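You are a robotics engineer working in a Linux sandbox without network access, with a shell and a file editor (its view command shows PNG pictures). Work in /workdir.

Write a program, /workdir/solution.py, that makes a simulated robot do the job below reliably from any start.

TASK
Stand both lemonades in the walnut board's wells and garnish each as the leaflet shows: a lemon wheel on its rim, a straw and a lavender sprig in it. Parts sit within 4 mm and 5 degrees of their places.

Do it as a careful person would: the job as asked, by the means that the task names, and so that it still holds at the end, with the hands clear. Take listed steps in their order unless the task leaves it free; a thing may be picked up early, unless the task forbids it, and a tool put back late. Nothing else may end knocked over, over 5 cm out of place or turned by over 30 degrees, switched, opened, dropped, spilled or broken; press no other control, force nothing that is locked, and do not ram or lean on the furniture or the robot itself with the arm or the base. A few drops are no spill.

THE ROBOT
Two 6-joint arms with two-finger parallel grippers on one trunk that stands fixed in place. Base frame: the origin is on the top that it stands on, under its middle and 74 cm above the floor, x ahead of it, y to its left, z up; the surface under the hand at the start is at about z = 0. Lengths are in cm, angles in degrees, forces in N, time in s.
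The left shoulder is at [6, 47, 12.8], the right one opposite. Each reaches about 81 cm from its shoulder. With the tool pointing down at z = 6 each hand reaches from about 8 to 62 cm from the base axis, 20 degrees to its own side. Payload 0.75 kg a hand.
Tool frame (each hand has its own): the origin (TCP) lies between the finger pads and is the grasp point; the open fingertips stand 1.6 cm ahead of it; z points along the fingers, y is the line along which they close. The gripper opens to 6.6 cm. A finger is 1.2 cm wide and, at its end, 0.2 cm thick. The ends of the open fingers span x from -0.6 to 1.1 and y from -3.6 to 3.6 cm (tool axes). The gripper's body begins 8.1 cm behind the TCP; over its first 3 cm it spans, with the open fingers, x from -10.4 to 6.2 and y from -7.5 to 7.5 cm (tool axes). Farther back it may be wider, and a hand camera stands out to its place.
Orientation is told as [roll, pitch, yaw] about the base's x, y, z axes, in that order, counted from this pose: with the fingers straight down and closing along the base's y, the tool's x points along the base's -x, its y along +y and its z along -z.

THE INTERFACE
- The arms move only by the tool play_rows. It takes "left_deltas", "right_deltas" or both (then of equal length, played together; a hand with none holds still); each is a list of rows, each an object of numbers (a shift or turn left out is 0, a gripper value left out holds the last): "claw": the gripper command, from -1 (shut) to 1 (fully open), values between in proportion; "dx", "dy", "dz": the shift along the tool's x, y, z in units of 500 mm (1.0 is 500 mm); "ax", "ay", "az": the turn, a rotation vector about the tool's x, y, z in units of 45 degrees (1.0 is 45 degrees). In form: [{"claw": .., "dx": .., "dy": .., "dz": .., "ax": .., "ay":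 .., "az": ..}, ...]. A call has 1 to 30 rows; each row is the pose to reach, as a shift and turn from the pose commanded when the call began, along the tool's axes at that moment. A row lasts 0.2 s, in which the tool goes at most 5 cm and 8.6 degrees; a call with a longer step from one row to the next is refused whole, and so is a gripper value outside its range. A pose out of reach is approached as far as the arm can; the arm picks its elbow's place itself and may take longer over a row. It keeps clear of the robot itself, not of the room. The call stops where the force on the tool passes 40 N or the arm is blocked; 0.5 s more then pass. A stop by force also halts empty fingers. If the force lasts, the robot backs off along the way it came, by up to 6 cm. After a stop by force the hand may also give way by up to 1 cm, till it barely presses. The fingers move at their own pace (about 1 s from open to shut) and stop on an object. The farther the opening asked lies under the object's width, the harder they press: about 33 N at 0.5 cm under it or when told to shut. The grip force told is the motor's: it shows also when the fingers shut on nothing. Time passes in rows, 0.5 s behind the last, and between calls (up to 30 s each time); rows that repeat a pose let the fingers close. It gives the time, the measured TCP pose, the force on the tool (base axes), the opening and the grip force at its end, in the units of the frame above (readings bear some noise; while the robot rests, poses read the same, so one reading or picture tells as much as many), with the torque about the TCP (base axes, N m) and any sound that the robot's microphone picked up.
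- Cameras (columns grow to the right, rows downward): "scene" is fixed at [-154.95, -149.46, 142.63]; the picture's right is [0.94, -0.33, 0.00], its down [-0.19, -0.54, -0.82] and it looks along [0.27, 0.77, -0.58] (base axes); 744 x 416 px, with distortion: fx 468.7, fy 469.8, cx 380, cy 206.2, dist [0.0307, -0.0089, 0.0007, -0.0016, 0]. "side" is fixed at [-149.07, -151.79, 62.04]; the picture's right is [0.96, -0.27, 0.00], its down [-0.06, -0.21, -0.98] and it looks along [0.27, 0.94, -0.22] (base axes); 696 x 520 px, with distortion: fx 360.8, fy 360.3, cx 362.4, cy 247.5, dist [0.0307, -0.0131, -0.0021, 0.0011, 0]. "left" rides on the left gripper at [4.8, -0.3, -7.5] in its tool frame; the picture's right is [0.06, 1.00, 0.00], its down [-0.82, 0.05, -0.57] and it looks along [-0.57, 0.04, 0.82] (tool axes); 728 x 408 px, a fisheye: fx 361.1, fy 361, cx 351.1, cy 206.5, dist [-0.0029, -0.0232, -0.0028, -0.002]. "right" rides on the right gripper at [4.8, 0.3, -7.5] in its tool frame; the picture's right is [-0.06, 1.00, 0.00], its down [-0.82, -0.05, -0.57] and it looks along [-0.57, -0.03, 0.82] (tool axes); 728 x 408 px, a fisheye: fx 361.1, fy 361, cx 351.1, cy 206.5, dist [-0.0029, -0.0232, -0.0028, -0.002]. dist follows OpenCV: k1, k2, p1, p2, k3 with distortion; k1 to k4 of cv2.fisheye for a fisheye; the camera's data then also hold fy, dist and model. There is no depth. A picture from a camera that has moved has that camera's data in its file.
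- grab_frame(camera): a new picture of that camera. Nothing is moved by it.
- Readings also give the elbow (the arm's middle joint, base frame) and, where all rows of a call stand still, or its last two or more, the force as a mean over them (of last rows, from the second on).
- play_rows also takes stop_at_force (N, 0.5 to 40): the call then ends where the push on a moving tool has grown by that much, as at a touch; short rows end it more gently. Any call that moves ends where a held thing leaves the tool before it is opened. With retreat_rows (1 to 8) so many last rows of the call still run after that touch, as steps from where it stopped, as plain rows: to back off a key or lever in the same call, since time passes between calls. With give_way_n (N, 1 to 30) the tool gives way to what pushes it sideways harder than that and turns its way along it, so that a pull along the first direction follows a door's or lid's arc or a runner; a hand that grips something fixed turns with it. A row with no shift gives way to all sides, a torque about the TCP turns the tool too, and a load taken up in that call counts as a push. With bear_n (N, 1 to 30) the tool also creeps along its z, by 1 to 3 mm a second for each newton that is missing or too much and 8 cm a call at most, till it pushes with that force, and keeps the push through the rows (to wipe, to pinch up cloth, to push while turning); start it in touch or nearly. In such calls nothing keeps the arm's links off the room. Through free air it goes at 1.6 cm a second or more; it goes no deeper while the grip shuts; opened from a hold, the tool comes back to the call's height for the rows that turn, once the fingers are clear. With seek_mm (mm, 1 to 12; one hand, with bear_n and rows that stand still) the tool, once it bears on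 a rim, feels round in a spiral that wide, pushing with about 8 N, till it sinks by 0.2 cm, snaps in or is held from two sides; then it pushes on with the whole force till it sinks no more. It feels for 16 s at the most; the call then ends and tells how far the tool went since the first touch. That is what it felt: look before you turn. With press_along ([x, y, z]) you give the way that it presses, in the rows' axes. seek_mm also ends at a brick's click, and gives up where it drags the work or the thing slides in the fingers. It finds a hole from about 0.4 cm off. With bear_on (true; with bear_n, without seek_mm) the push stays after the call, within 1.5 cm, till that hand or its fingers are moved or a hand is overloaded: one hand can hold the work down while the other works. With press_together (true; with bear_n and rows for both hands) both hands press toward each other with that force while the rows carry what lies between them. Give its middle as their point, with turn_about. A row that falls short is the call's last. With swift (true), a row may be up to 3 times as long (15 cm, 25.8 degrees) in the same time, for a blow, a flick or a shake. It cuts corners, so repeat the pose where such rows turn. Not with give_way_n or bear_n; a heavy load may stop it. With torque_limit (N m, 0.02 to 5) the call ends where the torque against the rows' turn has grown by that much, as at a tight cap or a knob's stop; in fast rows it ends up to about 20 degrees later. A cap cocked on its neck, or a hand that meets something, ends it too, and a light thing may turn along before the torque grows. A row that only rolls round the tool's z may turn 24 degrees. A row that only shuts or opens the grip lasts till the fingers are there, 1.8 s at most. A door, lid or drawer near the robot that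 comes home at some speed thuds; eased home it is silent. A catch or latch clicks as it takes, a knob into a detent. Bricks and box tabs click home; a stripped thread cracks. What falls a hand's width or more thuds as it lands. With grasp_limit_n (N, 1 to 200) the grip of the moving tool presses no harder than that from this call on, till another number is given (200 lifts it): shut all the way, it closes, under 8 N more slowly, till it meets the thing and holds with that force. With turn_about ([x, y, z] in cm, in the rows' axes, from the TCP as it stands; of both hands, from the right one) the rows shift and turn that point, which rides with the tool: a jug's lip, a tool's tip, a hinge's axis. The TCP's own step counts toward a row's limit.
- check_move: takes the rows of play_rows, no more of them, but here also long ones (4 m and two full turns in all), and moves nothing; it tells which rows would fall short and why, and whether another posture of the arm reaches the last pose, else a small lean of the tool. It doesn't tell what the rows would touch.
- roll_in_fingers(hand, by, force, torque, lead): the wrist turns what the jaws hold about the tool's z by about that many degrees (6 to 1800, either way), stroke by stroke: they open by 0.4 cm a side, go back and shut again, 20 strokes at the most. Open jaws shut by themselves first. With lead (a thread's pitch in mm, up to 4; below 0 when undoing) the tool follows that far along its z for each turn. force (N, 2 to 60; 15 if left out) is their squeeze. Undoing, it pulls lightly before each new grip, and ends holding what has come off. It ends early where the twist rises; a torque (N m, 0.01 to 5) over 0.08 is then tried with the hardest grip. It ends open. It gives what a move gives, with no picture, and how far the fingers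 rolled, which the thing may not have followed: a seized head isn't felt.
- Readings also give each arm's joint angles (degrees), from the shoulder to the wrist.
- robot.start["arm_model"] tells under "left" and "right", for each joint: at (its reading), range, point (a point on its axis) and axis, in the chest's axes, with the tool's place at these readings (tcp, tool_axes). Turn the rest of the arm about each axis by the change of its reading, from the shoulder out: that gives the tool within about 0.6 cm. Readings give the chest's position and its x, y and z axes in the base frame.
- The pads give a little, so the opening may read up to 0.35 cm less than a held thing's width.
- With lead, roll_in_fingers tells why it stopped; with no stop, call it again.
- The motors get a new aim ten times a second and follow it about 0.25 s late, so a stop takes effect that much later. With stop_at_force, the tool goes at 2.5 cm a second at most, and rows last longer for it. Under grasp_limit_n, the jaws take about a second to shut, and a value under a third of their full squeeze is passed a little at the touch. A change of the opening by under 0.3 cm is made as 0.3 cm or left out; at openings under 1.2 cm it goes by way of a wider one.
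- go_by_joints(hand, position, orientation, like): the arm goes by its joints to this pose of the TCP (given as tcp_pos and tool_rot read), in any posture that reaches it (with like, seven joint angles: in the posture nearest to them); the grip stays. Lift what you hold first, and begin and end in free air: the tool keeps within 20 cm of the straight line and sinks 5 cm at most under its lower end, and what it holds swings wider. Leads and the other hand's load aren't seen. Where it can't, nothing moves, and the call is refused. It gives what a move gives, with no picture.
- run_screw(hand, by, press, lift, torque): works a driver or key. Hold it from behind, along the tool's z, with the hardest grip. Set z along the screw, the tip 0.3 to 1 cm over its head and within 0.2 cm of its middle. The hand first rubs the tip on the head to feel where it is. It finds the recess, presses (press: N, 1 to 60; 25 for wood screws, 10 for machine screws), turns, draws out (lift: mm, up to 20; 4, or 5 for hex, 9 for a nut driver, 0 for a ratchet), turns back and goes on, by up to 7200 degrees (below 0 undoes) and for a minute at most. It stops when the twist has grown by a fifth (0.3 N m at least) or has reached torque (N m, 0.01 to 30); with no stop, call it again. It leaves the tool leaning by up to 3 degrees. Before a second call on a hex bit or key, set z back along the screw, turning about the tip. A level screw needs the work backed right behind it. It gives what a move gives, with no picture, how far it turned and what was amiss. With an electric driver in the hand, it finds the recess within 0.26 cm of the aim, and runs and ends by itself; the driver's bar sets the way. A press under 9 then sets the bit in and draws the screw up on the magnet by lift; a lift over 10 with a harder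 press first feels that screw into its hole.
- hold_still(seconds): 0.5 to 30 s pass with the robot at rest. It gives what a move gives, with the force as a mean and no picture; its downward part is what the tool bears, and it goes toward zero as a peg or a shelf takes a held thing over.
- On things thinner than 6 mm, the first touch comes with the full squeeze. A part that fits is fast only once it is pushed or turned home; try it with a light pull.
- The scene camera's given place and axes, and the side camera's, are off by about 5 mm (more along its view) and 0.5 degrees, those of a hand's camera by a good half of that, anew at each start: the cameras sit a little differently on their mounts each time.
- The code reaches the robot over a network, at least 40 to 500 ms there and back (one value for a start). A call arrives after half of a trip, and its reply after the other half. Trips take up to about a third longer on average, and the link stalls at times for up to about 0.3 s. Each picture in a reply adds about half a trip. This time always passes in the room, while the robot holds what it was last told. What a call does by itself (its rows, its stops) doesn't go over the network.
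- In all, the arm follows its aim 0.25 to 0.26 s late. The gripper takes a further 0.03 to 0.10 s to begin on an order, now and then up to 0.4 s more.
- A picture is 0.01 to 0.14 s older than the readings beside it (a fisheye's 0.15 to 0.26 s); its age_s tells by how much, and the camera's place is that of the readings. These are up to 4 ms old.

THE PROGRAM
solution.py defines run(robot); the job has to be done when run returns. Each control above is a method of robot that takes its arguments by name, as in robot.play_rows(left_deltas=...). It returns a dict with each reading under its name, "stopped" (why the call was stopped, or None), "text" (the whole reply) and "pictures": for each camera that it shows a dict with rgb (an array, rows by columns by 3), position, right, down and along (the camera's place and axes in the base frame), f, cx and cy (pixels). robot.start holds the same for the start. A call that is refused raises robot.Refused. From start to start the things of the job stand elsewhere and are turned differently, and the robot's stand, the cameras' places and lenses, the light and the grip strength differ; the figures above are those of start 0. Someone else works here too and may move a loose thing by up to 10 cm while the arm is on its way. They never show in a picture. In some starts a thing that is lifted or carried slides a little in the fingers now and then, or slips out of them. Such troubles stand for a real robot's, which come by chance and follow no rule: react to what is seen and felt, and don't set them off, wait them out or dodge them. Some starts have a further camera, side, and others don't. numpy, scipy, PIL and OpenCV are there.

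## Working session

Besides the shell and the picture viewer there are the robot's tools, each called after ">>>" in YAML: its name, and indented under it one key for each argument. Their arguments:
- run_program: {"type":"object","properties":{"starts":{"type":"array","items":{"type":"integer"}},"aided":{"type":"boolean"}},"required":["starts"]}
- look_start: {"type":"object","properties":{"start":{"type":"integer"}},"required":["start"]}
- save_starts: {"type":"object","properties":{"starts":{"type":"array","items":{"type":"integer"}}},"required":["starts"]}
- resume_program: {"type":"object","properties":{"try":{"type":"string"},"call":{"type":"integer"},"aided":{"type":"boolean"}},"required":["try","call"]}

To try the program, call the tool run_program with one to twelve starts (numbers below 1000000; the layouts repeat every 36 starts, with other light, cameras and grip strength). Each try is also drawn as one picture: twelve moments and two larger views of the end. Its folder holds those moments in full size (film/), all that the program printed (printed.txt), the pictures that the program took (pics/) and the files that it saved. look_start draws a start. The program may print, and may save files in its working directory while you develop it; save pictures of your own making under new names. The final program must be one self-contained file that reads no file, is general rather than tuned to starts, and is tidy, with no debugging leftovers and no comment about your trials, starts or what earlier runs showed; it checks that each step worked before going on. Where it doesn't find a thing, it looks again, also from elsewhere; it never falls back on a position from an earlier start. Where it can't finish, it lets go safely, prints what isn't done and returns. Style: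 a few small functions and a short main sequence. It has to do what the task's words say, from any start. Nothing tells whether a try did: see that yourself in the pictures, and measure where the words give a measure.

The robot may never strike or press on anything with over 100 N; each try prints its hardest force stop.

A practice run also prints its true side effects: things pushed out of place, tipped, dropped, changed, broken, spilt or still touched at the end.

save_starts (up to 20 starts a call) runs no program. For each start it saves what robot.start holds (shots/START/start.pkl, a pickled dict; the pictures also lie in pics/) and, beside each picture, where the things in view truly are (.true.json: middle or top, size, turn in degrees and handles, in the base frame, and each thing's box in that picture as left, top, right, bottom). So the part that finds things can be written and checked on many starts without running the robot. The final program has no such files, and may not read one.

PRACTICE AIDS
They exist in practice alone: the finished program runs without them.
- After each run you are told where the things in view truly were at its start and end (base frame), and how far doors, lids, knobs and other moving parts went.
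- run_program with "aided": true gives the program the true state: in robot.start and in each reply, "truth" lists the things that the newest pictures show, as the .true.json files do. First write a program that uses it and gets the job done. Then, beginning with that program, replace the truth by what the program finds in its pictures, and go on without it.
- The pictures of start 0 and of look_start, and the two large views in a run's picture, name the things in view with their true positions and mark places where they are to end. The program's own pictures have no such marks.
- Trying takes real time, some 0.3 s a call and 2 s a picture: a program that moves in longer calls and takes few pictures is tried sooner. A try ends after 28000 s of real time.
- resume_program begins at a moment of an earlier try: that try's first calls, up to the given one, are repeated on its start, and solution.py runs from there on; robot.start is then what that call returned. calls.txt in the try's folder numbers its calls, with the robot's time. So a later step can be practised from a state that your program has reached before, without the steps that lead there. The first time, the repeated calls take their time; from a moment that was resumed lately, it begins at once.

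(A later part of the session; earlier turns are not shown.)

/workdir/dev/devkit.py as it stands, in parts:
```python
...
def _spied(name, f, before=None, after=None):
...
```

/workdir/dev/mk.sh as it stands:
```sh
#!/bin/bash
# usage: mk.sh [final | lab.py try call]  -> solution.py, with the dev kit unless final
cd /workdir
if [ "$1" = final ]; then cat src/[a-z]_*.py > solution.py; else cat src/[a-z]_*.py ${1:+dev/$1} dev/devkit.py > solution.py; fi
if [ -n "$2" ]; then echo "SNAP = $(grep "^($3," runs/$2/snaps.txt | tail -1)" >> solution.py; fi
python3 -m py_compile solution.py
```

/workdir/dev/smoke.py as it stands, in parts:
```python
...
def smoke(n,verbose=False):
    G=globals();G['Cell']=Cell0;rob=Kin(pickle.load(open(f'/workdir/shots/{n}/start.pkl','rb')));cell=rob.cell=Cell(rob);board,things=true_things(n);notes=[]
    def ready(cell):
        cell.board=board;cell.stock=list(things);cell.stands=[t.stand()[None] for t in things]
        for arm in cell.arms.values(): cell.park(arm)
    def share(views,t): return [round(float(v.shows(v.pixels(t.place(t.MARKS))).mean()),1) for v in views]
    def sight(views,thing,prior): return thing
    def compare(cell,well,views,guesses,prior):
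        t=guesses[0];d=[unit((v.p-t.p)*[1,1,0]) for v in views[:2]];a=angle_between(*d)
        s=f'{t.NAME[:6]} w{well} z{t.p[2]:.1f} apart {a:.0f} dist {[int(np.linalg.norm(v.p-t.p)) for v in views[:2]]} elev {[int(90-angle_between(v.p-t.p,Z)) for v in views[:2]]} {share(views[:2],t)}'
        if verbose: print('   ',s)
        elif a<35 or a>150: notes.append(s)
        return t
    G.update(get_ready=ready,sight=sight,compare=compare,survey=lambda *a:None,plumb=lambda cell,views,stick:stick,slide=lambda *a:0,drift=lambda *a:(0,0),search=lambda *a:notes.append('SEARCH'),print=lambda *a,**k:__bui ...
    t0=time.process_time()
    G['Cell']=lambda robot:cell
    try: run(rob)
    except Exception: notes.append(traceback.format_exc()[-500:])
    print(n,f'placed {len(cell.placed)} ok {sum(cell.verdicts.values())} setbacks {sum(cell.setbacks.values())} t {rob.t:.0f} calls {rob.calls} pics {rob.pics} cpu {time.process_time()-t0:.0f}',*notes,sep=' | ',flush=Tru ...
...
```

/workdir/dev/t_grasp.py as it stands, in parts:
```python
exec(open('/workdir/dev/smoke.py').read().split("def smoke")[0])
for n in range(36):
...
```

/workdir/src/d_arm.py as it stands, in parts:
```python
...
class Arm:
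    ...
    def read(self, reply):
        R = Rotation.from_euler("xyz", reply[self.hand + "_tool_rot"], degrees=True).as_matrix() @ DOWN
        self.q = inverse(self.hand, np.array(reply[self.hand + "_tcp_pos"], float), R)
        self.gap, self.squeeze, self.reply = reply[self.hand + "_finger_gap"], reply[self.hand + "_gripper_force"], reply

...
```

```bash
cd /workdir; python3 - <<'E'
import re
p='dev/smoke.py';s=open(p).read();s=s.replace("slide=lambda *a:0,","crept=lambda held,*a:held,");open(p,'w').write(s)
p='dev/devkit.py';s=open(p).read();s=re.sub(r"^slide = _spied.*\n","",s,flags=re.M);open(p,'w').write(s)
E
dev/mk.sh final; cat src/c_things.py; (timeout 500 python3 dev/smoke.py 3 20 > /tmp/s1.txt 2>&1 &) ; timeout 500 python3 dev/smoke.py 8 31; sleep 10; cat /tmp/s1.txt
```

```text
# ---------------------------------------------------------------- things
# An outline is a list of curves: points, tangents, outward normals, and a function that tells how much a
# spot looks like that edge (1 and more: enough). It gets at(map, pixels outward) and the pixels to a cm.

def rise(at, name, offset=0.0):
    """How much a map grows outward."""
    return at(name, offset + 0.8) - at(name, offset - 0.8)


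def trough(at, name, half):
    """How much lower a map is in a stripe of some half width than on both sides of it."""
    return np.minimum(rise(at, name, half), -rise(at, name, -half))


def prism(eye, rim, normals, up, low, high, count=5):
    """The outline of a prism as an eye sees it."""
    facing, parts = dot(eye - rim, normals) > 0, []
    for height, out in ((low, -up), (high, up)):
        edge = facing != (dot(eye - height * up, out) > 0)
        parts.append((rim[edge] + height * up, np.cross(up, normals[edge]), np.where(facing[:, None], out, normals)[edge]))
    for i in np.flatnonzero(facing != np.roll(facing, 1)):
        parts.append(line(rim[i] + low * up, rim[i] + high * up, normals[i], count))
    return joined(parts)


def line(a, b, outward, count):
    return np.linspace(a, b, count + 2)[1:-1], np.tile(b - a, (count, 1)), np.tile(outward, (count, 1))


def joined(parts):
    return tuple(map(np.concatenate, zip(*parts)))


def column(low, high, radius, step):
    """Balls [x, y, z, radius] along the z axis."""
    heights = np.linspace(low + radius, high - radius, int(np.ceil((high - low - 2 * radius) / step)) + 1)
    return np.c_[np.outer(heights, Z), np.full(len(heights), radius)]


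class Thing:
    """A thing at a pose. Its p is the point by which it is gripped, GRIP above the origin of its shape.

    To find it: its HUE shows over the heights CORE, with RADIUS; at the start p is REST high, it is turned
    like one of TURNS and known to within SPREAD. A picture of it should show its MARKS. BALLS fill it.
    To take it: the HAND, opened WIDE, leans by one of PITCHES and TILTS, comes from one of SPINS, at their HARMS,
    shuts toward GAP with FORCE, lifts it by LIFT and carries it at PACE; it is then known to within HELD, but may
    slide down by SLIDES. To set it: SEAT is the place of its origin (outward, back, up) from the middle of a glass's
    foot; the hand comes from one of SIDES, at their COSTS, halts at STAGES off that place and lets go DROP above it;
    it is then known to within LOOSE, and has to be within LEEWAY.
    """
    GRIP, FUZZ, TURNS, HELD, LOOSE = 0.0, 0.025, [np.eye(3)], spread(0.6, 3), spread(0.6, 3)
    WIDE, FORCE, PACE, TILTS, SLIDES, HARMS, COSTS = 3.0, 200, 2.0, [0], [0], 0, 0
    SPINS = SIDES = np.arange(0, 360, 6)

    def __init__(self, p, R):
        self.p, self.R = p, R

    def place(self, points):
        return self.p + (points - self.GRIP * Z) @ self.R.T

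    def local(self, points):
        return (points - self.p) @ self.R + self.GRIP * Z

    def moved(self, change):
        return type(self)(self.p + change[:3], turn(change[3:]) @ self.R)

    def slid(self, up):
        return type(self)(self.p + up * self.R[:, 2], self.R)

    def carried(self, p, R):
        return type(self)(p + R @ self.p, R @ self.R)

    def seen_from(self, p, R):
        return type(self)(R.T @ (self.p - p), R.T @ self.R)

    def balls(self):
        return self.place(self.BALLS[:, :3]), self.BALLS[:, 3]

    def marks(self):
        return self.MARKS

    def stand(self):
        """What it stands in at the start, as [x, y, radius, bottom, top]."""
        return np.r_[self.p[:2], 0, 0, 0]

    def slumped(self, glass):
        """Other poses in which it may come to rest at a glass."""
        return []


class Fingers(Thing):
    """The open fingers, in tool axes."""

    def outline(self, eye):
        edges = zip(FINGER_EDGES, FINGER_EDGES[1:], (X, -Y, -Y), (14, 6, 16))
        curve = map(finger_points, joined(line(*edge) for edge in edges), (OPEN, 0, 0))
        return [(*curve, lambda at, cm: 18 * rise(at, "blue") * (at("blue", -4) < 0.35))]


class Board(Thing):
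    """The board, with its x toward the left well."""
    HALF, CORNER, TOP, FLOOR, WELLS, WELL_RADIUS = np.array([12.5, 6.0]), 2.58, 1.7, 0.8, np.outer([6, -6], X), 2.73
    BALLS = np.array([[x, y, -1.3, 3.0] for x in np.linspace(-9.8, 9.8, 6) for y in (-3.3, 0, 3.3)])
    MARKS = np.array([[x, y, 1.7] for x in (-12, 0, 12) for y in (-5.5, 5.5)])

    def rim(self, count):
        points = ring(count)[:, :2] * self.HALF
        points /= np.abs(points / self.HALF).max(1, keepdims=True)
        core = np.clip(points, self.CORNER - self.HALF, self.HALF - self.CORNER)
        normals = np.c_[unit(points - core), np.zeros(count)]
        return np.c_[core, np.zeros(count)] + self.CORNER * normals, normals

    def outline(self, eye):
        def edge(at, cm):
            wood = np.maximum(at("warm", -2.5), at("warm", -4.5)) - at("warm", 3) > 0.1
            return 22 * rise(at, "blue") * wood * (at("blue", 3) > 0.25)

        def well_edge(at, cm):
            return 11 * rise(at, "light") * (at("red", 2.5) > 0.1) * (at("red", -4) > 0.1) * (at("yellow", -4) > 0)

        curves = [(*prism(eye, *self.rim(140), Z, 0, self.TOP, 1), edge)]
        for well in self.WELLS:
            far = ring(40)[dot(ring(40), unit(well - eye)) > 0.15]
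            curves.append((well + self.TOP * Z + self.WELL_RADIUS * far, np.cross(Z, far), far, well_edge))
        return curves


class Glass(Thing):
    NAME, HUE, CORE, RADIUS, REST = "glass", "drink", (6, 11), 2.0, 11.5
    GRIP, HEIGHT, LEVEL, RIM = 11.5, 15.0, 11.15, 2.8
    BALLS, SPREAD = column(0, 15, 2.9, 2), spread((1, 1, 0.3), 0.2)
    MARKS = np.vstack([np.outer([0.5, 7], Z), 2.8 * ring(4) + 15 * Z])
    HAND, WIDE, PITCHES, GAP, LIFT, PACE, SLIDES = "left", OPEN, (30, 22, 38, 46), 4.9, 4.5, 1.0, (0, 1.3, 2.6)
    SEAT, STAGES, DROP, LEEWAY = (0, 0, 0), np.outer([4.6, 1.2, 0.35], Z), -0.1, (0.6, 0.6, 0.5)

    def outline(self, eye):
        def rim(at, cm):
            outer, inner = (side * rise(at, "light", side * np.maximum(0.8, 0.09 * cm)) for side in (1, -1))
            return 9 * np.minimum(np.abs(outer), np.abs(inner)) * (outer * inner > 0)

        def wall(at, cm):
            beyond = np.max([np.hypot(6 * rise(at, "light", d), 16 * rise(at, "yellow", d)) for d in (2.5, 4)], 0)
            step = 16 * np.maximum(rise(at, "yellow"), 0) + 6 * np.abs(rise(at, "light"))
            return step * (at("yellow", 2.5) > -0.05) - 0.7 * beyond

        points, along, outward = prism(eye, 2.6 * ring(36), ring(36), Z, 0, self.LEVEL, 14)
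        points[:, :2] *= np.interp(points[:, 2:], [0, 10.5, self.LEVEL], [2.47, 2.7, 2.5]) / 2.6
        top = self.HEIGHT * Z + self.RIM * ring(60)
        return [(top, np.cross(Z, ring(60)), ring(60), rim), (points, along, outward, wall)]


class Wheel(Thing):
    """A lemon wheel about its middle, with y across its faces and the slit downward.

    It is soft, so it is carried lightly and held FIRM only to push it onto the rim.
    """
    NAME, HUE, CORE, RADIUS, REST = "lemon wheel", "lemon", (0.6, 2.2), 0.8, 4.9
    GRIP, TURNS, TILTS = 1.7, about(Z, np.array([-60, 0, 60])), (0, -8, 8, -15, 15)
    HELD, LOOSE = spread(0.6, 0.8), spread(0.6, (0.8, 0.8, 4))
    SPINS = SIDES = np.array([0, 180])
    BALLS = np.array([[2 * np.cos(a), 0, 2 * np.sin(a), 0.5] for a in np.radians(np.arange(0, 360, 20))])
    SPREAD, MARKS = spread((1, 1, 0.3), (0.5, 0.5, 20)), np.array([[2.4, 0, 0], [-2.4, 0, 0], [0, 0, -2], [0, 0, 0]])
    HAND, PITCHES, FORCE, FIRM, GAP, LIFT = "right", (35, 28, 42, 20, 50, 10, 58, 0), 2, 5, 0, 4.5
    SEAT, STAGES, DROP, LEEWAY = (2.8, 0, 14.6), np.outer([5, 3.3, 0.5], Z), -0.05, (0.45, 0.36, 0.5)

    def stand(self):
        return np.r_[(self.p + 3.3 * self.R[:, 0] * np.sign(self.R[0, 0]))[:2], 4.8, 0, 3.6]

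    def outline(self, eye):
        def edge(at, cm):
            return -7 * rise(at, "yellow") * (at("yellow", -2) > 0.4) * (at("red", -2) < 0.35)

        normals = ring(60)[:, [0, 2, 1]]
        curve = prism(eye, 2.5 * normals, normals, Y, -0.35, 0.35)
        curves = [(*(part[(np.abs(curve[0][:, 0]) > 0.6) | (curve[0][:, 2] > 0)] for part in curve), edge)]
        if abs(unit(eye)[1]) > 0.5:
            face = 0.35 * np.sign(eye[1]) * Y
            slit = joined(line(face + [0.2 * s, 0, -1.9], face + [0.2 * s, 0, 0.2], -s * X, 7) for s in (1, -1))
            curves.append((*slit, edge))
        return curves


class Stick(Thing):
    """A thing that stays on its foot only if it is let go just so. Its risk weighs how far foot and top are off.

    In the fingers it is WATCHED at two heights; by how much more it drifts at one of them shows only beyond some BLUR.
    """
    PITCHES = 55, 48, 62, 40
    STAGES = np.array([(-5.4, 0, 4), (-5.4, 0, 0.6), (-5.4, 0, 15.5), (0, -0.5, 15.5), (0, -0.5, 1.7)])

    def sunk(self):
        """How much of its length is hidden in the drink, or in what it stands in."""
        foot = self.place(0 * Z)[2]
        return np.clip(((12.2 if foot > 1.4 else 7) - foot) / self.R[2, 2], 0, 12)

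    def marks(self):
        return self.MARKS[self.MARKS[:, 2] >= self.sunk()]

    def slumped(self, glass):
        foot = self.place(0 * Z)
        axes = unit(glass.place(2.3 * ring(12) + glass.HEIGHT * Z) - foot)
        return [type(self)(foot + self.GRIP * axis, swing(self.R[:, 2], axis) @ self.R) for axis in axes]


class Straw(Stick):
    NAME, HUE, CORE, RADIUS, REST = "straw", "copper", (7, 19.5), 0.3, 18.9
    GRIP, LENGTH, WATCHED, BLUR = 18.3, 20.0, (19, 14.8), np.inf
    BALLS, SPREAD, MARKS = column(0, 20, 0.45, 1), spread((1, 1, 0.3), 0.7), np.outer([0, 4, 8, 11, 14, 17], Z)
    HAND, GAP, LIFT = "right", 0.35, 6.5
    SEAT, DROP, LEEWAY = (-0.62, 0.64, 1.2), 0.45, (0.38, 0.38, 1.5)

    @staticmethod
    def risk(foot, top):
        return max(*np.abs(top) / (0.1, 0.1, 0.14), np.hypot(*(top - foot)[:2]) / 0.14)

    def bare(self):
        return BareStraw(self.p, self.R)

    def stand(self):
        return np.r_[self.p[:2], 4, 0, 5]

    def outline(self, eye):
        def edge(at, cm):
            return -8 * rise(at, "warm") * (at("red", -np.maximum(1.5, 0.15 * cm)) > 0.22)

        return [(*prism(eye, 0.4 * ring(16), ring(16), Z, self.sunk(), self.LENGTH, 40), edge)]


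class Sprig(Stick):
    """Its stem is too thin to stand on, so its head is leant on the straw's top.

    Their axes are TOUCH apart there, and at least SPAN at the foot. The head slides off unless foot, head and
    straw are in line. The fingers point along that line, to catch it if it does.
    The head bears a squeeze along its x or y, but not between the two.
    """
    NAME, HUE, CORE, RADIUS, REST = "lavender sprig", "bloom", (20.3, 21.9), 0.4, 20.5
    GRIP, LENGTH, WATCHED, BLUR = 21.6, 23.0, (21.2, 18.1), 0.033
    TOUCH, SPAN, FUZZ = 1.06, 1.7, 0.08
    TURNS, SIDES = about(Z, np.arange(0, 360, 60)) @ about(Y, 23) @ about(Z, -19), np.arange(216, 325, 6)
    HARMS, COSTS = 5 * np.sin(np.radians(2 * Thing.SPINS)) ** 4, ((SIDES - 270) / 15) ** 2
    BALLS, SPREAD = np.vstack([column(0, 17.7, 0.3, 1), column(17.7, 23, 0.6, 1)]), spread((1, 1, 0.3), (3, 3, 25))
    MARKS = np.outer([0, 2, 7, 11, 15, 17, 19], Z)
    HAND, GAP, LIFT = "left", 0.75, 9.5
    SEAT, DROP, LEEWAY = (-0.68, -1.1, 1.2), 0.2, (0.55, 0.55, 1.5)

    @staticmethod
    def risk(foot, top):
        return max(*np.abs(top) / (0.1, 0.08, 0.12), abs(foot[1]) / 0.12, abs(1.5 * top[0] - foot[0]) / 0.08)

    def bare(self):
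        return BareStem(self.p, self.R)

    def stand(self):
        return np.r_[self.place(4.9 * Z)[:2], 2.8, 0, 7]

    def outline(self, eye):
        def head(at, cm):
            inside = np.mean([at("yellow", d * cm) for d in (-0.4, -0.2, 0, 0.2, 0.4)], 0)
            return 9 * (np.minimum(at("yellow", -0.75 * cm), at("yellow", 0.75 * cm)) - inside) * (inside < -0.08)

        def stem(at, cm):
            core = np.mean([at("leaf", d * cm) for d in (-0.24, -0.12, -0.06, 0, 0, 0.06, 0.12, 0.24)], 0)
            return 5 * core * (1 - np.minimum(at("leaf", -1.2 * cm), at("leaf", 1.2 * cm))) * (
                1 + np.clip(trough(at, "light", np.maximum(0.8, 0.12 * cm)), 0, 0.3))

        def end(at, cm):
            return 7 * (at("yellow", 0.25 * cm) - at("yellow", -0.25 * cm)) * (at("yellow", -0.25 * cm) < -0.1)

        side = unit(np.cross(Z, eye))
        ends = joined(line(z * Z - 0.3 * side, z * Z + 0.3 * side, s * Z, 3) for z, s in ((17.6, -1), (22.7, 1)))
        bloom, stalk = line(17.8 * Z, 22.6 * Z, side, 20), line(self.sunk() * Z, 17.6 * Z, side, 44)
        return [(*bloom, head), (*stalk, stem), (*ends, end)]


class BareStraw(Straw):
    """A straw that shows from end to end."""

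    def sunk(self):
        return 0


class BareStem(Sprig):
    """A sprig's stem that shows from end to end, with the board behind its foot."""
    FUZZ = 0.01

    def sunk(self):
        return 0

    def outline(self, eye):
        def stem(at, cm):
            half = np.maximum(0.8, 0.1 * cm)
            dark, green = np.maximum([trough(at, "light", half), trough(at, "red", half + 0.5)], 0)
            return 10 * dark * (at("red") < 0) + 40 * green

        def foot(at, cm):
            inside, outside = ([at("red", side * d) for d in (3, 5, 8)] for side in (-1, 1))
            return 20 * rise(at, "red") * (np.min(outside, 0) > np.max(inside, 0) + 0.05)

        side = unit(np.cross(Z, eye))
        return [(*line(0.2 * Z, 17.5 * Z, side, 100), stem), (*line(-0.07 * (Z + side), -0.07 * (Z - side), -Z, 3), foot)]


KINDS = Glass, Wheel, Straw, Sprig


def varied(views, point, count):
    """Some of the views, near to a point and from directions that differ."""
    sights = np.array([view.p - point for view in views]).reshape(-1, 3)
    apart, chosen = np.ones(len(views)), []
    for _ in range(min(count, len(views))):
        chosen.append(np.argmax(apart / np.linalg.norm(sights, axis=1)))
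        apart = np.minimum(apart, np.linalg.norm(unit(sights) - unit(sights[chosen[-1]]), axis=1))
    return [views[i] for i in chosen]


def spot(kind, views, low, high):
    """Things of a kind that stand between two corners, the surest first: where the views agree on their hue."""
    cells = grid(low, high, 0.4)
    heights = kind.REST - kind.GRIP + np.linspace(*kind.CORE, 5)
    points = np.dstack([cells, np.zeros(cells.shape[:2])])[:, :, None] + np.outer(heights, Z)
    votes = count = 0
    for view in views:
        pixels = view.pixels(points)
        shown = view.shows(pixels)
        votes, count = votes + np.mean(view.at(kind.HUE, pixels) * shown, -1), count + shown.mean(-1)
    score = gaussian_filter(np.maximum(votes / (count + 0.8) - 0.3, 0), kind.RADIUS / 0.8) - 0.02
    fits = []
    for cell in peaks(score, cells, 6, 4):
        p = np.r_[cell, kind.REST]
        near = varied([view for view in views if view.shows(view.pixels(p[None]))[0]], p, 6)
        if len(near) > 1:
            spreads = [STRAY] * len(near) + [kind.SPREAD]
            tries = [measure(near, [kind(p, R)], spreads, (1.5, 0.8, 0.4)) for R in kind.TURNS]
            fits.append(measure(near, max(tries, key=lambda fit: fit.hits.sum()).things, spreads))
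    return sorted(fits, key=quality, reverse=True)


def spot_board(view, count=3):
    """Likely poses of the board: a walnut patch of its shape on bright ground."""
    cells = grid((-10, -45), (50, 45), 0.5)
    pixels = view.pixels(np.dstack([cells, np.full(cells.shape[:2], 1.2)]))
    wood, shown = view.at("walnut", pixels), view.shows(pixels)
    bright = (view.at("blue", pixels) > 0.4) * (view.at("red", pixels) < 0.1)
    scores, turns = [], about(Z, np.arange(0, 180, 6))
    for R in turns:
        local = np.abs(grid((-17, -17), (17.1, 17.1), 0.5) @ R[:2, :2])
        inner, outer = (np.all(local < Board.HALF + margin, -1) * 1.0 for margin in (0, 3))
        scores.append(sum(cv2.filter2D(image * shown, -1, kernel, borderType=cv2.BORDER_CONSTANT) for image, kernel in
                          ((wood - 0.3 - 0.5 * bright, inner), (0.3 * bright - wood, outer - inner))))
    places = np.dstack([cells, np.argmax(scores, 0)])
    return [Board(np.r_[x, y, 0], turns[int(i)]) for x, y, i in peaks(np.max(scores, 0), places, count, 5)]
8 | placed 8 ok 8 setbacks 0 t 937 calls 641 pics 184 cpu 64 | lemon  w0 z17.1 apart 31 dist [21, 17] elev [4, 16] [1.0, 1.0] | straw w1 z20.3 apart 33 dist [21, 27] elev [0, 8] [1.0, 1.0] | lavend w1 z23.8 apart 34 dist [20, 26] elev [-10, 1] [0.9, 1.0] | lavend w0 z24.2 apart 33 dist [19, 25] elev [-1, 1] [1.0, 1.0] | lemon  w1 z17.1 apart 34 dist [24, 28] elev [11, 15] [1.0, 1.0]
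31 | placed 8 ok 8 setbacks 0 t 963 calls 649 pics 184 cpu 61
3 | placed 8 ok 8 setbacks 0 t 980 calls 649 pics 184 cpu 71 | straw w0 z20.8 apart 31 dist [20, 21] elev [-11, -1] [1.0, 1.0] | straw w1 z20.8 apart 29 dist [17, 18] elev [0, 11] [0.8, 1.0] | lavend w1 z24.2 apart 24 dist [27, 29] elev [-5, -5] [0.9, 1.0]
20 | placed 8 ok 8 setbacks 0 t 1018 calls 649 pics 184 cpu 62 | straw w0 z20.9 apart 22 dist [24, 23] elev [6, -1] [1.0, 1.0] | straw w0 z20.3 apart 31 dist [18, 18] elev [-6, -9] [0.8, 1.0] | lavend w0 z23.6 apart 30 dist [19, 19] elev [-16, -18] [0.9, 1.0] | lemon  w1 z17.1 apart 25 dist [30, 24] elev [34, 17] [1.0, 1.0] | straw w1 z20.3 apart 30 dist [25, 20] elev [32, 12] [1.0, 1.0] | lavend w1 z23.6 apart 29 dist [23, 20] elev [26, 2] [1.0, 1.0]
```

```bash
cd /workdir; cp solution.py old/final_D.py; rm -rf old/src_D; cp -r src old/src_D; awk 'length>125' solution.py | wc -l; df -h /workdir | tail -1; cat dev/tol.py; head -3 dev/r93.txt
```

```text
0
/dev/vda        252G  5.3G   76G   7% /
"""usage: tol.py < lines 'start: bx by byaw | glass x y, wheel x y yaw, straw x y, sprig x y z | (same for other well)'"""
import sys, numpy as np
for line in sys.stdin:
    if not line.strip(): continue
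    name, rest = line.split(':'); b, *wells = [np.array(p.replace(',', ' ').split(), float) for p in rest.split('|')]
    a = np.radians(b[2]); ax = np.array([np.cos(a), np.sin(a)]); out = []
    for w in wells:
        g = w[:2]; o = ax * np.sign((g - b[:2]) @ ax); back = np.array([-ax[1], ax[0]]); back *= np.sign(back[0]); c = b[:2] + 6 * o
        d = lambda p, u, v, base: np.linalg.norm(p - base - u * o - v * back)
        out.append('gl %.2f wh %.2f/%.2f %+d st %.2f/%.2f sp %.2f/%.2f z%.1f' % (d(g, 0, 0, c), d(w[2:4], 2.8, 0, g), d(w[2:4], 2.8, 0, c), (w[4] - b[2] + 90) % 180 - 90,
            d(w[5:7], -.6, .7, g), d(w[5:7], -.6, .7, c), d(w[7:9], -.6, -.7, g), d(w[7:9], -.6, -.7, c), w[9]))
    print(name, ' || '.join(out))
37: 15.5 -6.9 -90 | 15.6 -0.9, 15.6 1.8 -90, 16.2 -1.3, 15.0 -1.7 13.5 | 15.7 -13.1, 15.7 -15.8 90, 16.4 -12.4, 15.1 -12.5 13.5
41: 19.0 -1.5 -74 | 17.2 4.4, 16.4 6.9 107, 17.9 3.9, 16.6 3.6 13.5 | 20.7 -7.3, 21.5 -9.9 -73, 21.5 -6.6, 20.2 -7.0 13.5
43: 16.0 1.9 -77 | 14.6 7.7, 13.9 10.4 102, 15.3 7.1, 14.0 7.1 13.5 | 17.5 -4.1, 18.1 -6.8 104, 18.1 -3.6, 16.7 -3.8 13.5
```

>>> run_program:
  starts: [72,74,75,76,78,81]

```text
start 72: the program ran to its end; ended at 1755 s after 988 calls; force stops 0; side effects: gn sprig1 broken; picture: runs/102_start72/film.png
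truly, at the start (base frame, cm): walnut serving board middle [20.1, -0.5, 0.9], turned -94.0 degrees; slim lemonade glass middle [15.6, 18.7, 7.5], turned -124.0 degrees; slit lemon wheel middle [6.8, -22.1, 3.2], turned -32.0 degrees; copper straw middle [25.2, -22.7, 10.6], turned -79.0 degrees; cut lavender sprig middle [27.7, 19.5, 11.2], turned -91.0 degrees; slim lemonade glass middle [11.2, 33.9, 7.5], turned -74.0 degrees; slit lemon wheel middle [3.9, -26.8, 3.2], turned -32.0 degrees; copper straw middle [26.3, -28.2, 10.6], turned -79.0 degrees; cut lavender sprig middle [35.2, 28.8, 11.2], turned -111.0 degrees; leaflet middle [42.7, -6.6, 13.3], turned -89.0 degrees; bamboo straw holder middle [25.7, -25.4, 2.5], turned -79.0 degrees; white bud vase middle [27.1, 22.0, 3.5], turned -90.0 degrees; white bud vase middle [35.0, 31.4, 3.5], turned -109.0 degrees; steel garnish dish middle [8.2, -26.2, 1.8], turned -122.0 degrees
truly, at the end (base frame, cm): walnut serving board middle [20.1, -0.5, 0.9], turned -94.0 degrees; slim lemonade glass middle [19.6, -6.3, 8.3], turned -110.0 degrees; slit lemon wheel middle [19.5, -9.1, 15.4], turned -94.0 degrees; copper straw middle [20.4, -5.8, 12.0], turned -62.0 degrees; cut lavender sprig middle [19.7, 4.6, 13.3], turned -66.0 degrees; slim lemonade glass middle [20.6, 5.5, 8.3], turned 82.0 degrees; slit lemon wheel middle [20.8, 8.1, 15.4], turned -93.0 degrees; copper straw middle [21.1, 5.0, 12.0], turned -26.0 degrees; cut lavender sprig middle [19.0, -5.7, 13.5], turned -106.0 degrees; bamboo straw holder middle [25.7, -25.4, 2.5], turned -79.0 degrees; white bud vase middle [35.0, 31.4, 3.5], turned -109.0 degrees; white bud vase middle [27.1, 22.0, 3.5], turned -90.0 degrees; steel garnish dish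 middle [8.2, -26.2, 1.8], turned -122.0 degrees

start 74: the program ran to its end; ended at 1500 s after 953 calls; force stops 0; side effects: none; picture: runs/102_start74/film.png
truly, at the start (base frame, cm): walnut serving board middle [16.9, -1.2, 0.9], turned -86.0 degrees; slim lemonade glass middle [19.1, 17.2, 7.5], turned -116.0 degrees; slit lemon wheel middle [1.1, -21.5, 3.2], turned -11.0 degrees; copper straw middle [25.0, -24.0, 10.6], turned -126.0 degrees; cut lavender sprig middle [29.7, 17.0, 11.2], turned -103.0 degrees; slim lemonade glass middle [5.9, 29.1, 7.5], turned -68.0 degrees; slit lemon wheel middle [0.1, -27.0, 3.2], turned -11.0 degrees; copper straw middle [21.7, -28.6, 10.6], turned -126.0 degrees; cut lavender sprig middle [24.7, 32.6, 11.2], turned -111.0 degrees; leaflet middle [48.7, 3.2, 13.3], turned -99.0 degrees; white bud vase middle [29.6, 19.5, 3.5], turned -102.0 degrees; bamboo straw holder middle [23.3, -26.3, 2.5], turned -126.0 degrees; white bud vase middle [24.5, 35.2, 3.5], turned -109.0 degrees; steel garnish dish middle [3.9, -24.9, 1.8], turned -101.0 degrees
truly, at the end (base frame, cm): walnut serving board middle [16.9, -1.2, 0.9], turned -86.0 degrees; slim lemonade glass middle [17.3, -7.3, 8.3], turned -126.0 degrees; slit lemon wheel middle [16.4, 7.5, 15.4], turned -87.0 degrees; copper straw middle [18.0, -6.5, 12.0], turned -105.0 degrees; cut lavender sprig middle [16.7, -6.7, 13.5], turned -108.0 degrees; slim lemonade glass middle [16.5, 4.8, 8.3], turned -79.0 degrees; slit lemon wheel middle [17.5, -10.0, 15.4], turned -87.0 degrees; copper straw middle [17.1, 4.3, 12.0], turned -103.0 degrees; cut lavender sprig middle [15.8, 4.0, 13.5], turned -109.0 degrees; white bud vase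 middle [24.5, 35.2, 3.5], turned -109.0 degrees; bamboo straw holder middle [23.4, -26.4, 2.5], turned -124.0 degrees; white bud vase middle [29.6, 19.5, 3.5], turned -102.0 degrees; steel garnish dish middle [3.9, -24.9, 1.8], turned -100.0 degrees
the straw is not where it was

start 75: the program ran to its end; ended at 1681 s after 966 calls; force stops 0; side effects: none; picture: runs/102_start75/film.png
truly, at the start (base frame, cm): walnut serving board middle [18.0, 4.5, 0.9], turned -93.0 degrees; slim lemonade glass middle [5.2, 10.1, 7.5], turned -68.0 degrees; slit lemon wheel middle [20.1, -21.1, 3.2], turned 9.0 degrees; copper straw middle [33.7, -22.4, 10.6], turned -70.0 degrees; cut lavender sprig middle [29.3, 18.6, 11.2], turned -89.0 degrees; slim lemonade glass middle [7.5, 26.5, 7.5], turned -72.0 degrees; slit lemon wheel middle [21.0, -26.6, 3.2], turned 9.0 degrees; copper straw middle [35.6, -27.7, 10.6], turned -70.0 degrees; cut lavender sprig middle [15.7, 32.7, 11.2], turned -91.0 degrees; white bud vase middle [28.6, 21.0, 3.5], turned -88.0 degrees; leaflet middle [48.0, 12.8, 13.3], turned -103.0 degrees; steel garnish dish middle [23.8, -23.3, 1.8], turned -81.0 degrees; bamboo straw holder middle [34.6, -25.0, 2.5], turned -70.0 degrees; white bud vase middle [14.6, 35.0, 3.5], turned -89.0 degrees
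truly, at the end (base frame, cm): walnut serving board middle [18.0, 4.5, 0.9], turned -93.0 degrees; slim lemonade glass middle [17.7, -1.5, 8.3], turned -60.0 degrees; slit lemon wheel middle [18.5, 13.1, 15.4], turned 87.0 degrees; copper straw middle [18.5, -1.1, 12.0], turned -36.0 degrees; cut lavender sprig middle [17.6, 9.8, 13.5], turned 0.0 degrees; slim lemonade glass middle [18.3, 10.4, 8.3], turned -84.0 degrees; slit lemon wheel middle [17.7, -4.2, 15.4], turned 88.0 degrees; copper straw middle [18.9, 9.7, 12.0], turned -31.0 degrees; cut lavender sprig middle [16.9, -0.8, 13.5], turned -32.0 degrees; white bud vase middle [14.6, 35.0, 3.5], turned -89.0 degrees; steel garnish dish middle [23.8, -23.3, 1.8], turned -81.0 degrees; white bud vase middle [28.6, 21.0, 3.5], turned -88.0 degrees; bamboo straw holder middle [34.6, -25.0, 2.5], turned -70.0 degrees; leaflet middle [48.0, 12.8, 13.3], turned -103.0 degrees

start 76: the program ran to its end; ended at 1557 s after 996 calls; force stops 0; side effects: none; picture: runs/102_start76/film.png
truly, at the start (base frame, cm): walnut serving board middle [16.5, 2.7, 0.9], turned -104.0 degrees; slim lemonade glass middle [13.7, 22.0, 7.5], turned -62.0 degrees; slit lemon wheel middle [10.4, -20.9, 3.2], turned 3.0 degrees; copper straw middle [24.1, -21.2, 10.6], turned -84.0 degrees; cut lavender sprig middle [28.0, 18.3, 11.2], turned -88.0 degrees; slim lemonade glass middle [2.0, 30.1, 7.5], turned -107.0 degrees; slit lemon wheel middle [10.7, -26.5, 3.2], turned 3.0 degrees; copper straw middle [24.7, -26.7, 10.6], turned -84.0 degrees; cut lavender sprig middle [37.5, 23.4, 11.2], turned -56.0 degrees; leaflet middle [44.3, -8.6, 13.3], turned -97.0 degrees; white bud vase middle [27.2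, 20.8, 3.5], turned -87.0 degrees; white bud vase middle [35.3, 24.7, 3.5], turned -54.0 degrees; bamboo straw holder middle [24.4, -24.0, 2.5], turned -84.0 degrees; steel garnish dish middle [13.9, -23.6, 1.8], turned -87.0 degrees
truly, at the end (base frame, cm): walnut serving board middle [16.5, 2.7, 0.9], turned -104.0 degrees; slim lemonade glass middle [14.9, -3.1, 8.3], turned -60.0 degrees; slit lemon wheel middle [18.6, 11.2, 15.4], turned 76.0 degrees; copper straw middle [15.9, -2.7, 12.0], turned -64.0 degrees; cut lavender sprig middle [14.5, -2.3, 13.5], turned -14.0 degrees; slim lemonade glass middle [17.8, 8.6, 8.3], turned -93.0 degrees; slit lemon wheel middle [14.3, -5.7, 15.4], turned 75.0 degrees; copper straw middle [18.5, 7.8, 12.0], turned -55.0 degrees; cut lavender sprig middle [17.1, 8.1, 13.5], turned -44.0 degrees; bamboo straw holder middle [24.4, -24.0, 2.5], turned -84.0 degrees; steel garnish dish middle [13.9, -23.6, 1.8], turned -87.0 degrees; white bud vase middle [27.2, 20.8, 3.5], turned -87.0 degrees; white bud vase middle [35.3, 24.7, 3.5], turned -54.0 degrees
no glass is to be seen

start 78: the program ran to its end; ended at 1568 s after 920 calls; force stops 0; side effects: none; picture: runs/102_start78/film.png
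truly, at the start (base frame, cm): walnut serving board middle [16.3, 2.4, 0.9], turned -90.0 degrees; slim lemonade glass middle [3.4, 11.2, 7.5], turned -55.0 degrees; slit lemon wheel middle [12.5, -24.4, 3.2], turned -8.0 degrees; copper straw middle [27.6, -19.4, 10.6], turned -103.0 degrees; cut lavender sprig middle [17.7, 23.6, 11.2], turned -75.0 degrees; slim lemonade glass middle [3.3, 24.2, 7.5], turned -105.0 degrees; slit lemon wheel middle [11.7, -30.0, 3.2], turned -8.0 degrees; copper straw middle [26.3, -24.8, 10.6], turned -103.0 degrees; cut lavender sprig middle [28.3, 19.7, 11.2], turned -74.0 degrees; bamboo straw holder middle [26.9, -22.1, 2.5], turned -103.0 degrees; white bud vase middle [26.6, 21.6, 3.5], turned -72.0 degrees; leaflet middle [48.7, -5.2, 13.3], turned -78.0 degrees; steel garnish dish middle [15.4, -27.7, 1.8], turned -98.0 degrees; white bud vase middle [16.4, 25.9, 3.5], turned -74.0 degrees
truly, at the end (base frame, cm): walnut serving board middle [16.3, 2.4, 0.9], turned -90.0 degrees; slim lemonade glass middle [16.1, 8.5, 8.3], turned -24.0 degrees; slit lemon wheel middle [16.1, 11.1, 15.4], turned 90.0 degrees; copper straw middle [17.1, -3.0, 12.0], turned -88.0 degrees; cut lavender sprig middle [15.5, 7.7, 13.5], turned 5.0 degrees; slim lemonade glass middle [16.4, -3.6, 8.3], turned -80.0 degrees; slit lemon wheel middle [16.5, -6.4, 15.4], turned -91.0 degrees; copper straw middle [16.9, 7.9, 12.0], turned -64.0 degrees; cut lavender sprig middle [15.6, -3.0, 13.5], turned -38.0 degrees; white bud vase middle [16.4, 25.8, 3.5], turned -74.0 degrees; steel garnish dish middle [15.4, -27.7, 1.8], turned -98.0 degrees; white bud vase middle [26.6, 21.6, 3.5], turned -72.0 degrees; bamboo straw holder middle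 [26.9, -22.1, 2.5], turned -103.0 degrees

start 81: the program ran to its end; ended at 3398 s after 1994 calls; force stops 0; side effects: none; picture: runs/102_start81/film.png
truly, at the start (base frame, cm): walnut serving board middle [17.1, -1.3, 0.9], turned -102.0 degrees; slim lemonade glass middle [18.9, 17.7, 7.5], turned -106.0 degrees; slit lemon wheel middle [5.9, -23.3, 3.2], turned -22.0 degrees; copper straw middle [20.0, -25.5, 10.6], turned -93.0 degrees; cut lavender sprig middle [27.7, 19.5, 11.2], turned -91.0 degrees; slim lemonade glass middle [10.0, 27.7, 7.5], turned -75.0 degrees; slit lemon wheel middle [3.8, -28.5, 3.2], turned -22.0 degrees; copper straw middle [19.7, -31.1, 10.6], turned -93.0 degrees; cut lavender sprig middle [23.0, 33.0, 11.2], turned -123.0 degrees; leaflet middle [48.2, 1.0, 13.3], turned -104.0 degrees; white bud vase middle [27.1, 22.0, 3.5], turned -90.0 degrees; bamboo straw holder middle [19.9, -28.3, 2.5], turned -93.0 degrees; white bud vase middle [23.3, 35.5, 3.5], turned -121.0 degrees; steel garnish dish middle [8.0, -27.1, 1.8], turned -112.0 degrees
truly, at the end (base frame, cm): walnut serving board middle [17.1, -1.3, 0.9], turned -102.0 degrees; slim lemonade glass middle [15.7, -7.0, 8.3], turned -96.0 degrees; slit lemon wheel middle [19.0, 7.1, 15.4], turned -103.0 degrees; copper straw middle [16.5, -6.7, 12.0], turned -72.0 degrees; cut lavender sprig middle [15.3, -6.3, 13.5], turned -177.0 degrees; slim lemonade glass middle [18.3, 4.6, 8.3], turned -81.0 degrees; slit lemon wheel middle [15.0, -9.7, 15.4], turned -103.0 degrees; copper straw middle [18.9, 4.0, 12.0], turned -34.0 degrees; cut lavender sprig middle [17.6, 4.1, 13.5], turned 149.0 degrees; white bud vase middle [23.3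, 35.5, 3.5], turned -121.0 degrees; bamboo straw holder middle [19.9, -28.3, 2.5], turned -93.0 degrees; white bud vase middle [27.1, 22.1, 3.5], turned -90.0 degrees; steel garnish dish middle [8.0, -27.1, 1.8], turned -111.0 degrees
the left lavender sprig is not in its place
the right lavender sprig is not in its place
the right straw is not in its place
the left lemon wheel is not in its place
the left lavender sprig is not in its place
the right lavender sprig is not in its place
the right lavender sprig is not in its place
```

```bash
cd /workdir; cat > dev/r102.txt <<'E'
72: 20.1 -0.5 -94 | 19.6 -6.3, 19.5 -9.1 -94, 20.4 -5.8, 19.0 -5.7 13.5 | 20.6 5.5, 20.8 8.1 -93, 21.1 5.0, 19.7 4.6 13.3
74: 16.9 -1.2 -86 | 17.3 -7.3, 17.5 -10.0 -87, 18.0 -6.5, 16.7 -6.7 13.5 | 16.5 4.8, 16.4 7.5 -87, 17.1 4.3, 15.8 4.0 13.5
75: 18.0 4.5 -93 | 17.7 -1.5, 17.7 -4.2 88, 18.5 -1.1, 16.9 -0.8 13.5 | 18.3 10.4, 18.5 13.1 87, 18.9 9.7, 17.6 9.8 13.5
76: 16.5 2.7 -104 | 14.9 -3.1, 14.3 -5.7 75, 15.9 -2.7, 14.5 -2.3 13.5 | 17.8 8.6, 18.6 11.2 76, 18.5 7.8, 17.1 8.1 13.5
78: 16.3 2.4 -90 | 16.1 8.5, 16.1 11.1 90, 16.9 7.9, 15.5 7.7 13.5 | 16.4 -3.6, 16.5 -6.4 -91, 17.1 -3.0, 15.6 -3.0 13.5
81: 17.1 -1.3 -102 | 15.7 -7.0, 15.0 -9.7 -103, 16.5 -6.7, 15.3 -6.3 13.5 | 18.3 4.6, 19.0 7.1 -103, 18.9 4.0, 17.6 4.1 13.5
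E
python3 dev/tol.py < dev/r102.txt; ls runs | tail -8; ls runs/102_start72; cat runs/102_start72/printed.txt; cat dev/events.py; cat dev/sheet.py
```

```text
72 gl 0.20 wh 0.10/0.18 +0 st 0.08/0.14 sp 0.07/0.14 z13.5 || gl 0.08 wh 0.19/0.20 +1 st 0.21/0.18 sp 0.39/0.34 z13.3
74 gl 0.12 wh 0.09/0.03 -1 st 0.16/0.05 sp 0.15/0.14 z13.5 || gl 0.02 wh 0.13/0.14 -1 st 0.15/0.14 sp 0.16/0.14 z13.5
75 gl 0.02 wh 0.18/0.18 +1 st 0.18/0.19 sp 0.15/0.13 z13.5 || gl 0.09 wh 0.11/0.19 +0 st 0.09/0.18 sp 0.05/0.13 z13.5
76 gl 0.15 wh 0.14/0.16 -1 st 0.18/0.03 sp 0.14/0.07 z13.5 || gl 0.17 wh 0.17/0.05 +0 st 0.17/0.03 sp 0.15/0.03 z13.5
78 gl 0.22 wh 0.20/0.22 +0 st 0.10/0.14 sp 0.22/0.14 z13.5 || gl 0.10 wh 0.10/0.20 -1 st 0.00/0.10 sp 0.10/0.00 z13.5
81 gl 0.23 wh 0.12/0.34 -1 st 0.14/0.16 sp 0.16/0.14 z13.5 || gl 0.06 wh 0.27/0.22 -1 st 0.14/0.16 sp 0.12/0.07 z13.5
099_start55
100_start55
102_start72
102_start74
102_start75
102_start76
102_start78
102_start81
calls.txt
film
film.png
pics
printed.txt
solution.py
"""picture numbers and hands in order, compact"""
import sys,glob
run=sys.argv[1];a=int(sys.argv[2])
pics=sorted((f.split('/')[-1][:-4] for f in glob.glob(f'/workdir/runs/{run}/pics/*.png') if not f.split('/')[-1].startswith('000')),key=lambda f:int(f.split('_')[0]))
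print(' '.join(p.split('_')[0]+p.split('_')[1][0] for p in pics if int(p.split('_')[0])>=a))
import cv2,numpy as np,glob,sys
run,a,b=sys.argv[1],int(sys.argv[2]),int(sys.argv[3])
hand=sys.argv[4] if len(sys.argv)>4 else ''
fs=sorted((f for f in glob.glob(f'/workdir/runs/{run}/pics/*{hand}.png') if a<=int(f.split('/')[-1].split('_')[0])<=b),key=lambda f:int(f.split('/')[-1].split('_')[0]))
ims=[]
for f in fs:
    im=cv2.resize(cv2.imread(f),(728,408))[::-1,::-1].copy()
    im=cv2.resize(im[60:,130:620],None,fx=0.8,fy=0.8,interpolation=cv2.INTER_AREA)
    cv2.putText(im,f.split('/')[-1][:-4],(4,16),0,0.55,(0,255,255),2); ims.append(im)
n=4;ims+=[0*ims[0]]*(-len(ims)%n)
cv2.imwrite('/tmp/v.png',np.vstack([np.hstack(ims[i:i+n]) for i in range(0,len(ims),n)]));print(len(fs))
```

View /workdir/runs/102_start72/film.png

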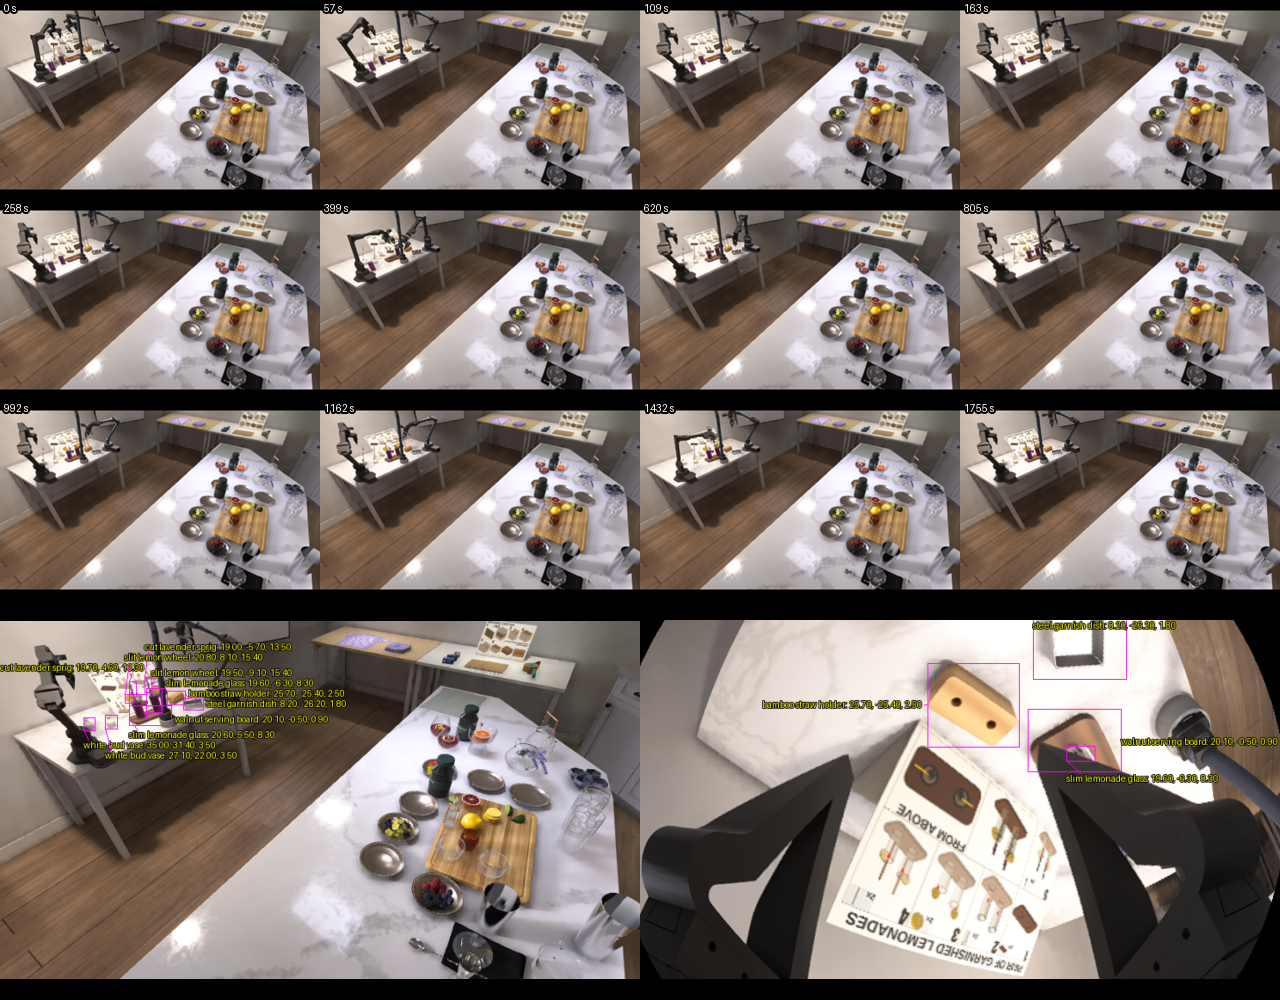

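```bash
cd /workdir; python3 dev/events.py 102_start72 600; tail -300 runs/102_start72/calls.txt | cut -c1-150 | head -20
```

```text
601r 605r 607l 614r 618r 623r 626r 629r 643l 645r 649l 651r 655l 657r 662l 664r 670l 672r 676l 678r 688r 696l 701l 705l 707r 714r 718r 723r 727r 730r 741l 743r 748l 750r 755l 757r 761l 763r 769l 771r 775l 777r 789r 796l 801l 805l 807r 814l 818l 823l 826l 829l 841r 843l 848r 850l 854r 856l 860r 862l 866r 868l 872r 874l 886l 889l 892l 895l 902r 907r 912r 914l 921l 926l 931l 934l 937l 948r 950l 954r 956l 960r 962l 967r 969l 975r 977l 981r 983l 996l 999l 1002l 1009r 1014r 1018r 1020l 1024l 1028l 1032l 1034r 1038l 1042l 1047l 1049r
689 1190.7 s hold_still
690 1191.0 s grab_frame
691 1192.3 s hold_still
692 1192.6 s grab_frame
693 1193.2 s check_move
694 1197.5 s play_rows
695 1201.6 s play_rows
696 1202.8 s hold_still
697 1203.0 s grab_frame
698 1204.3 s hold_still
699 1204.5 s grab_frame
700 1205.2 s check_move
701 1211.5 s play_rows
702 1212.7 s hold_still
703 1212.9 s grab_frame
704 1214.3 s hold_still
705 1214.5 s grab_frame
706 1215.2 s check_move
707 1219.5 s play_rows
708 1223.8 s play_rows
```

```bash
cd /workdir; python3 dev/sheet.py 102_start72 896 1005
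```

```text
24
```

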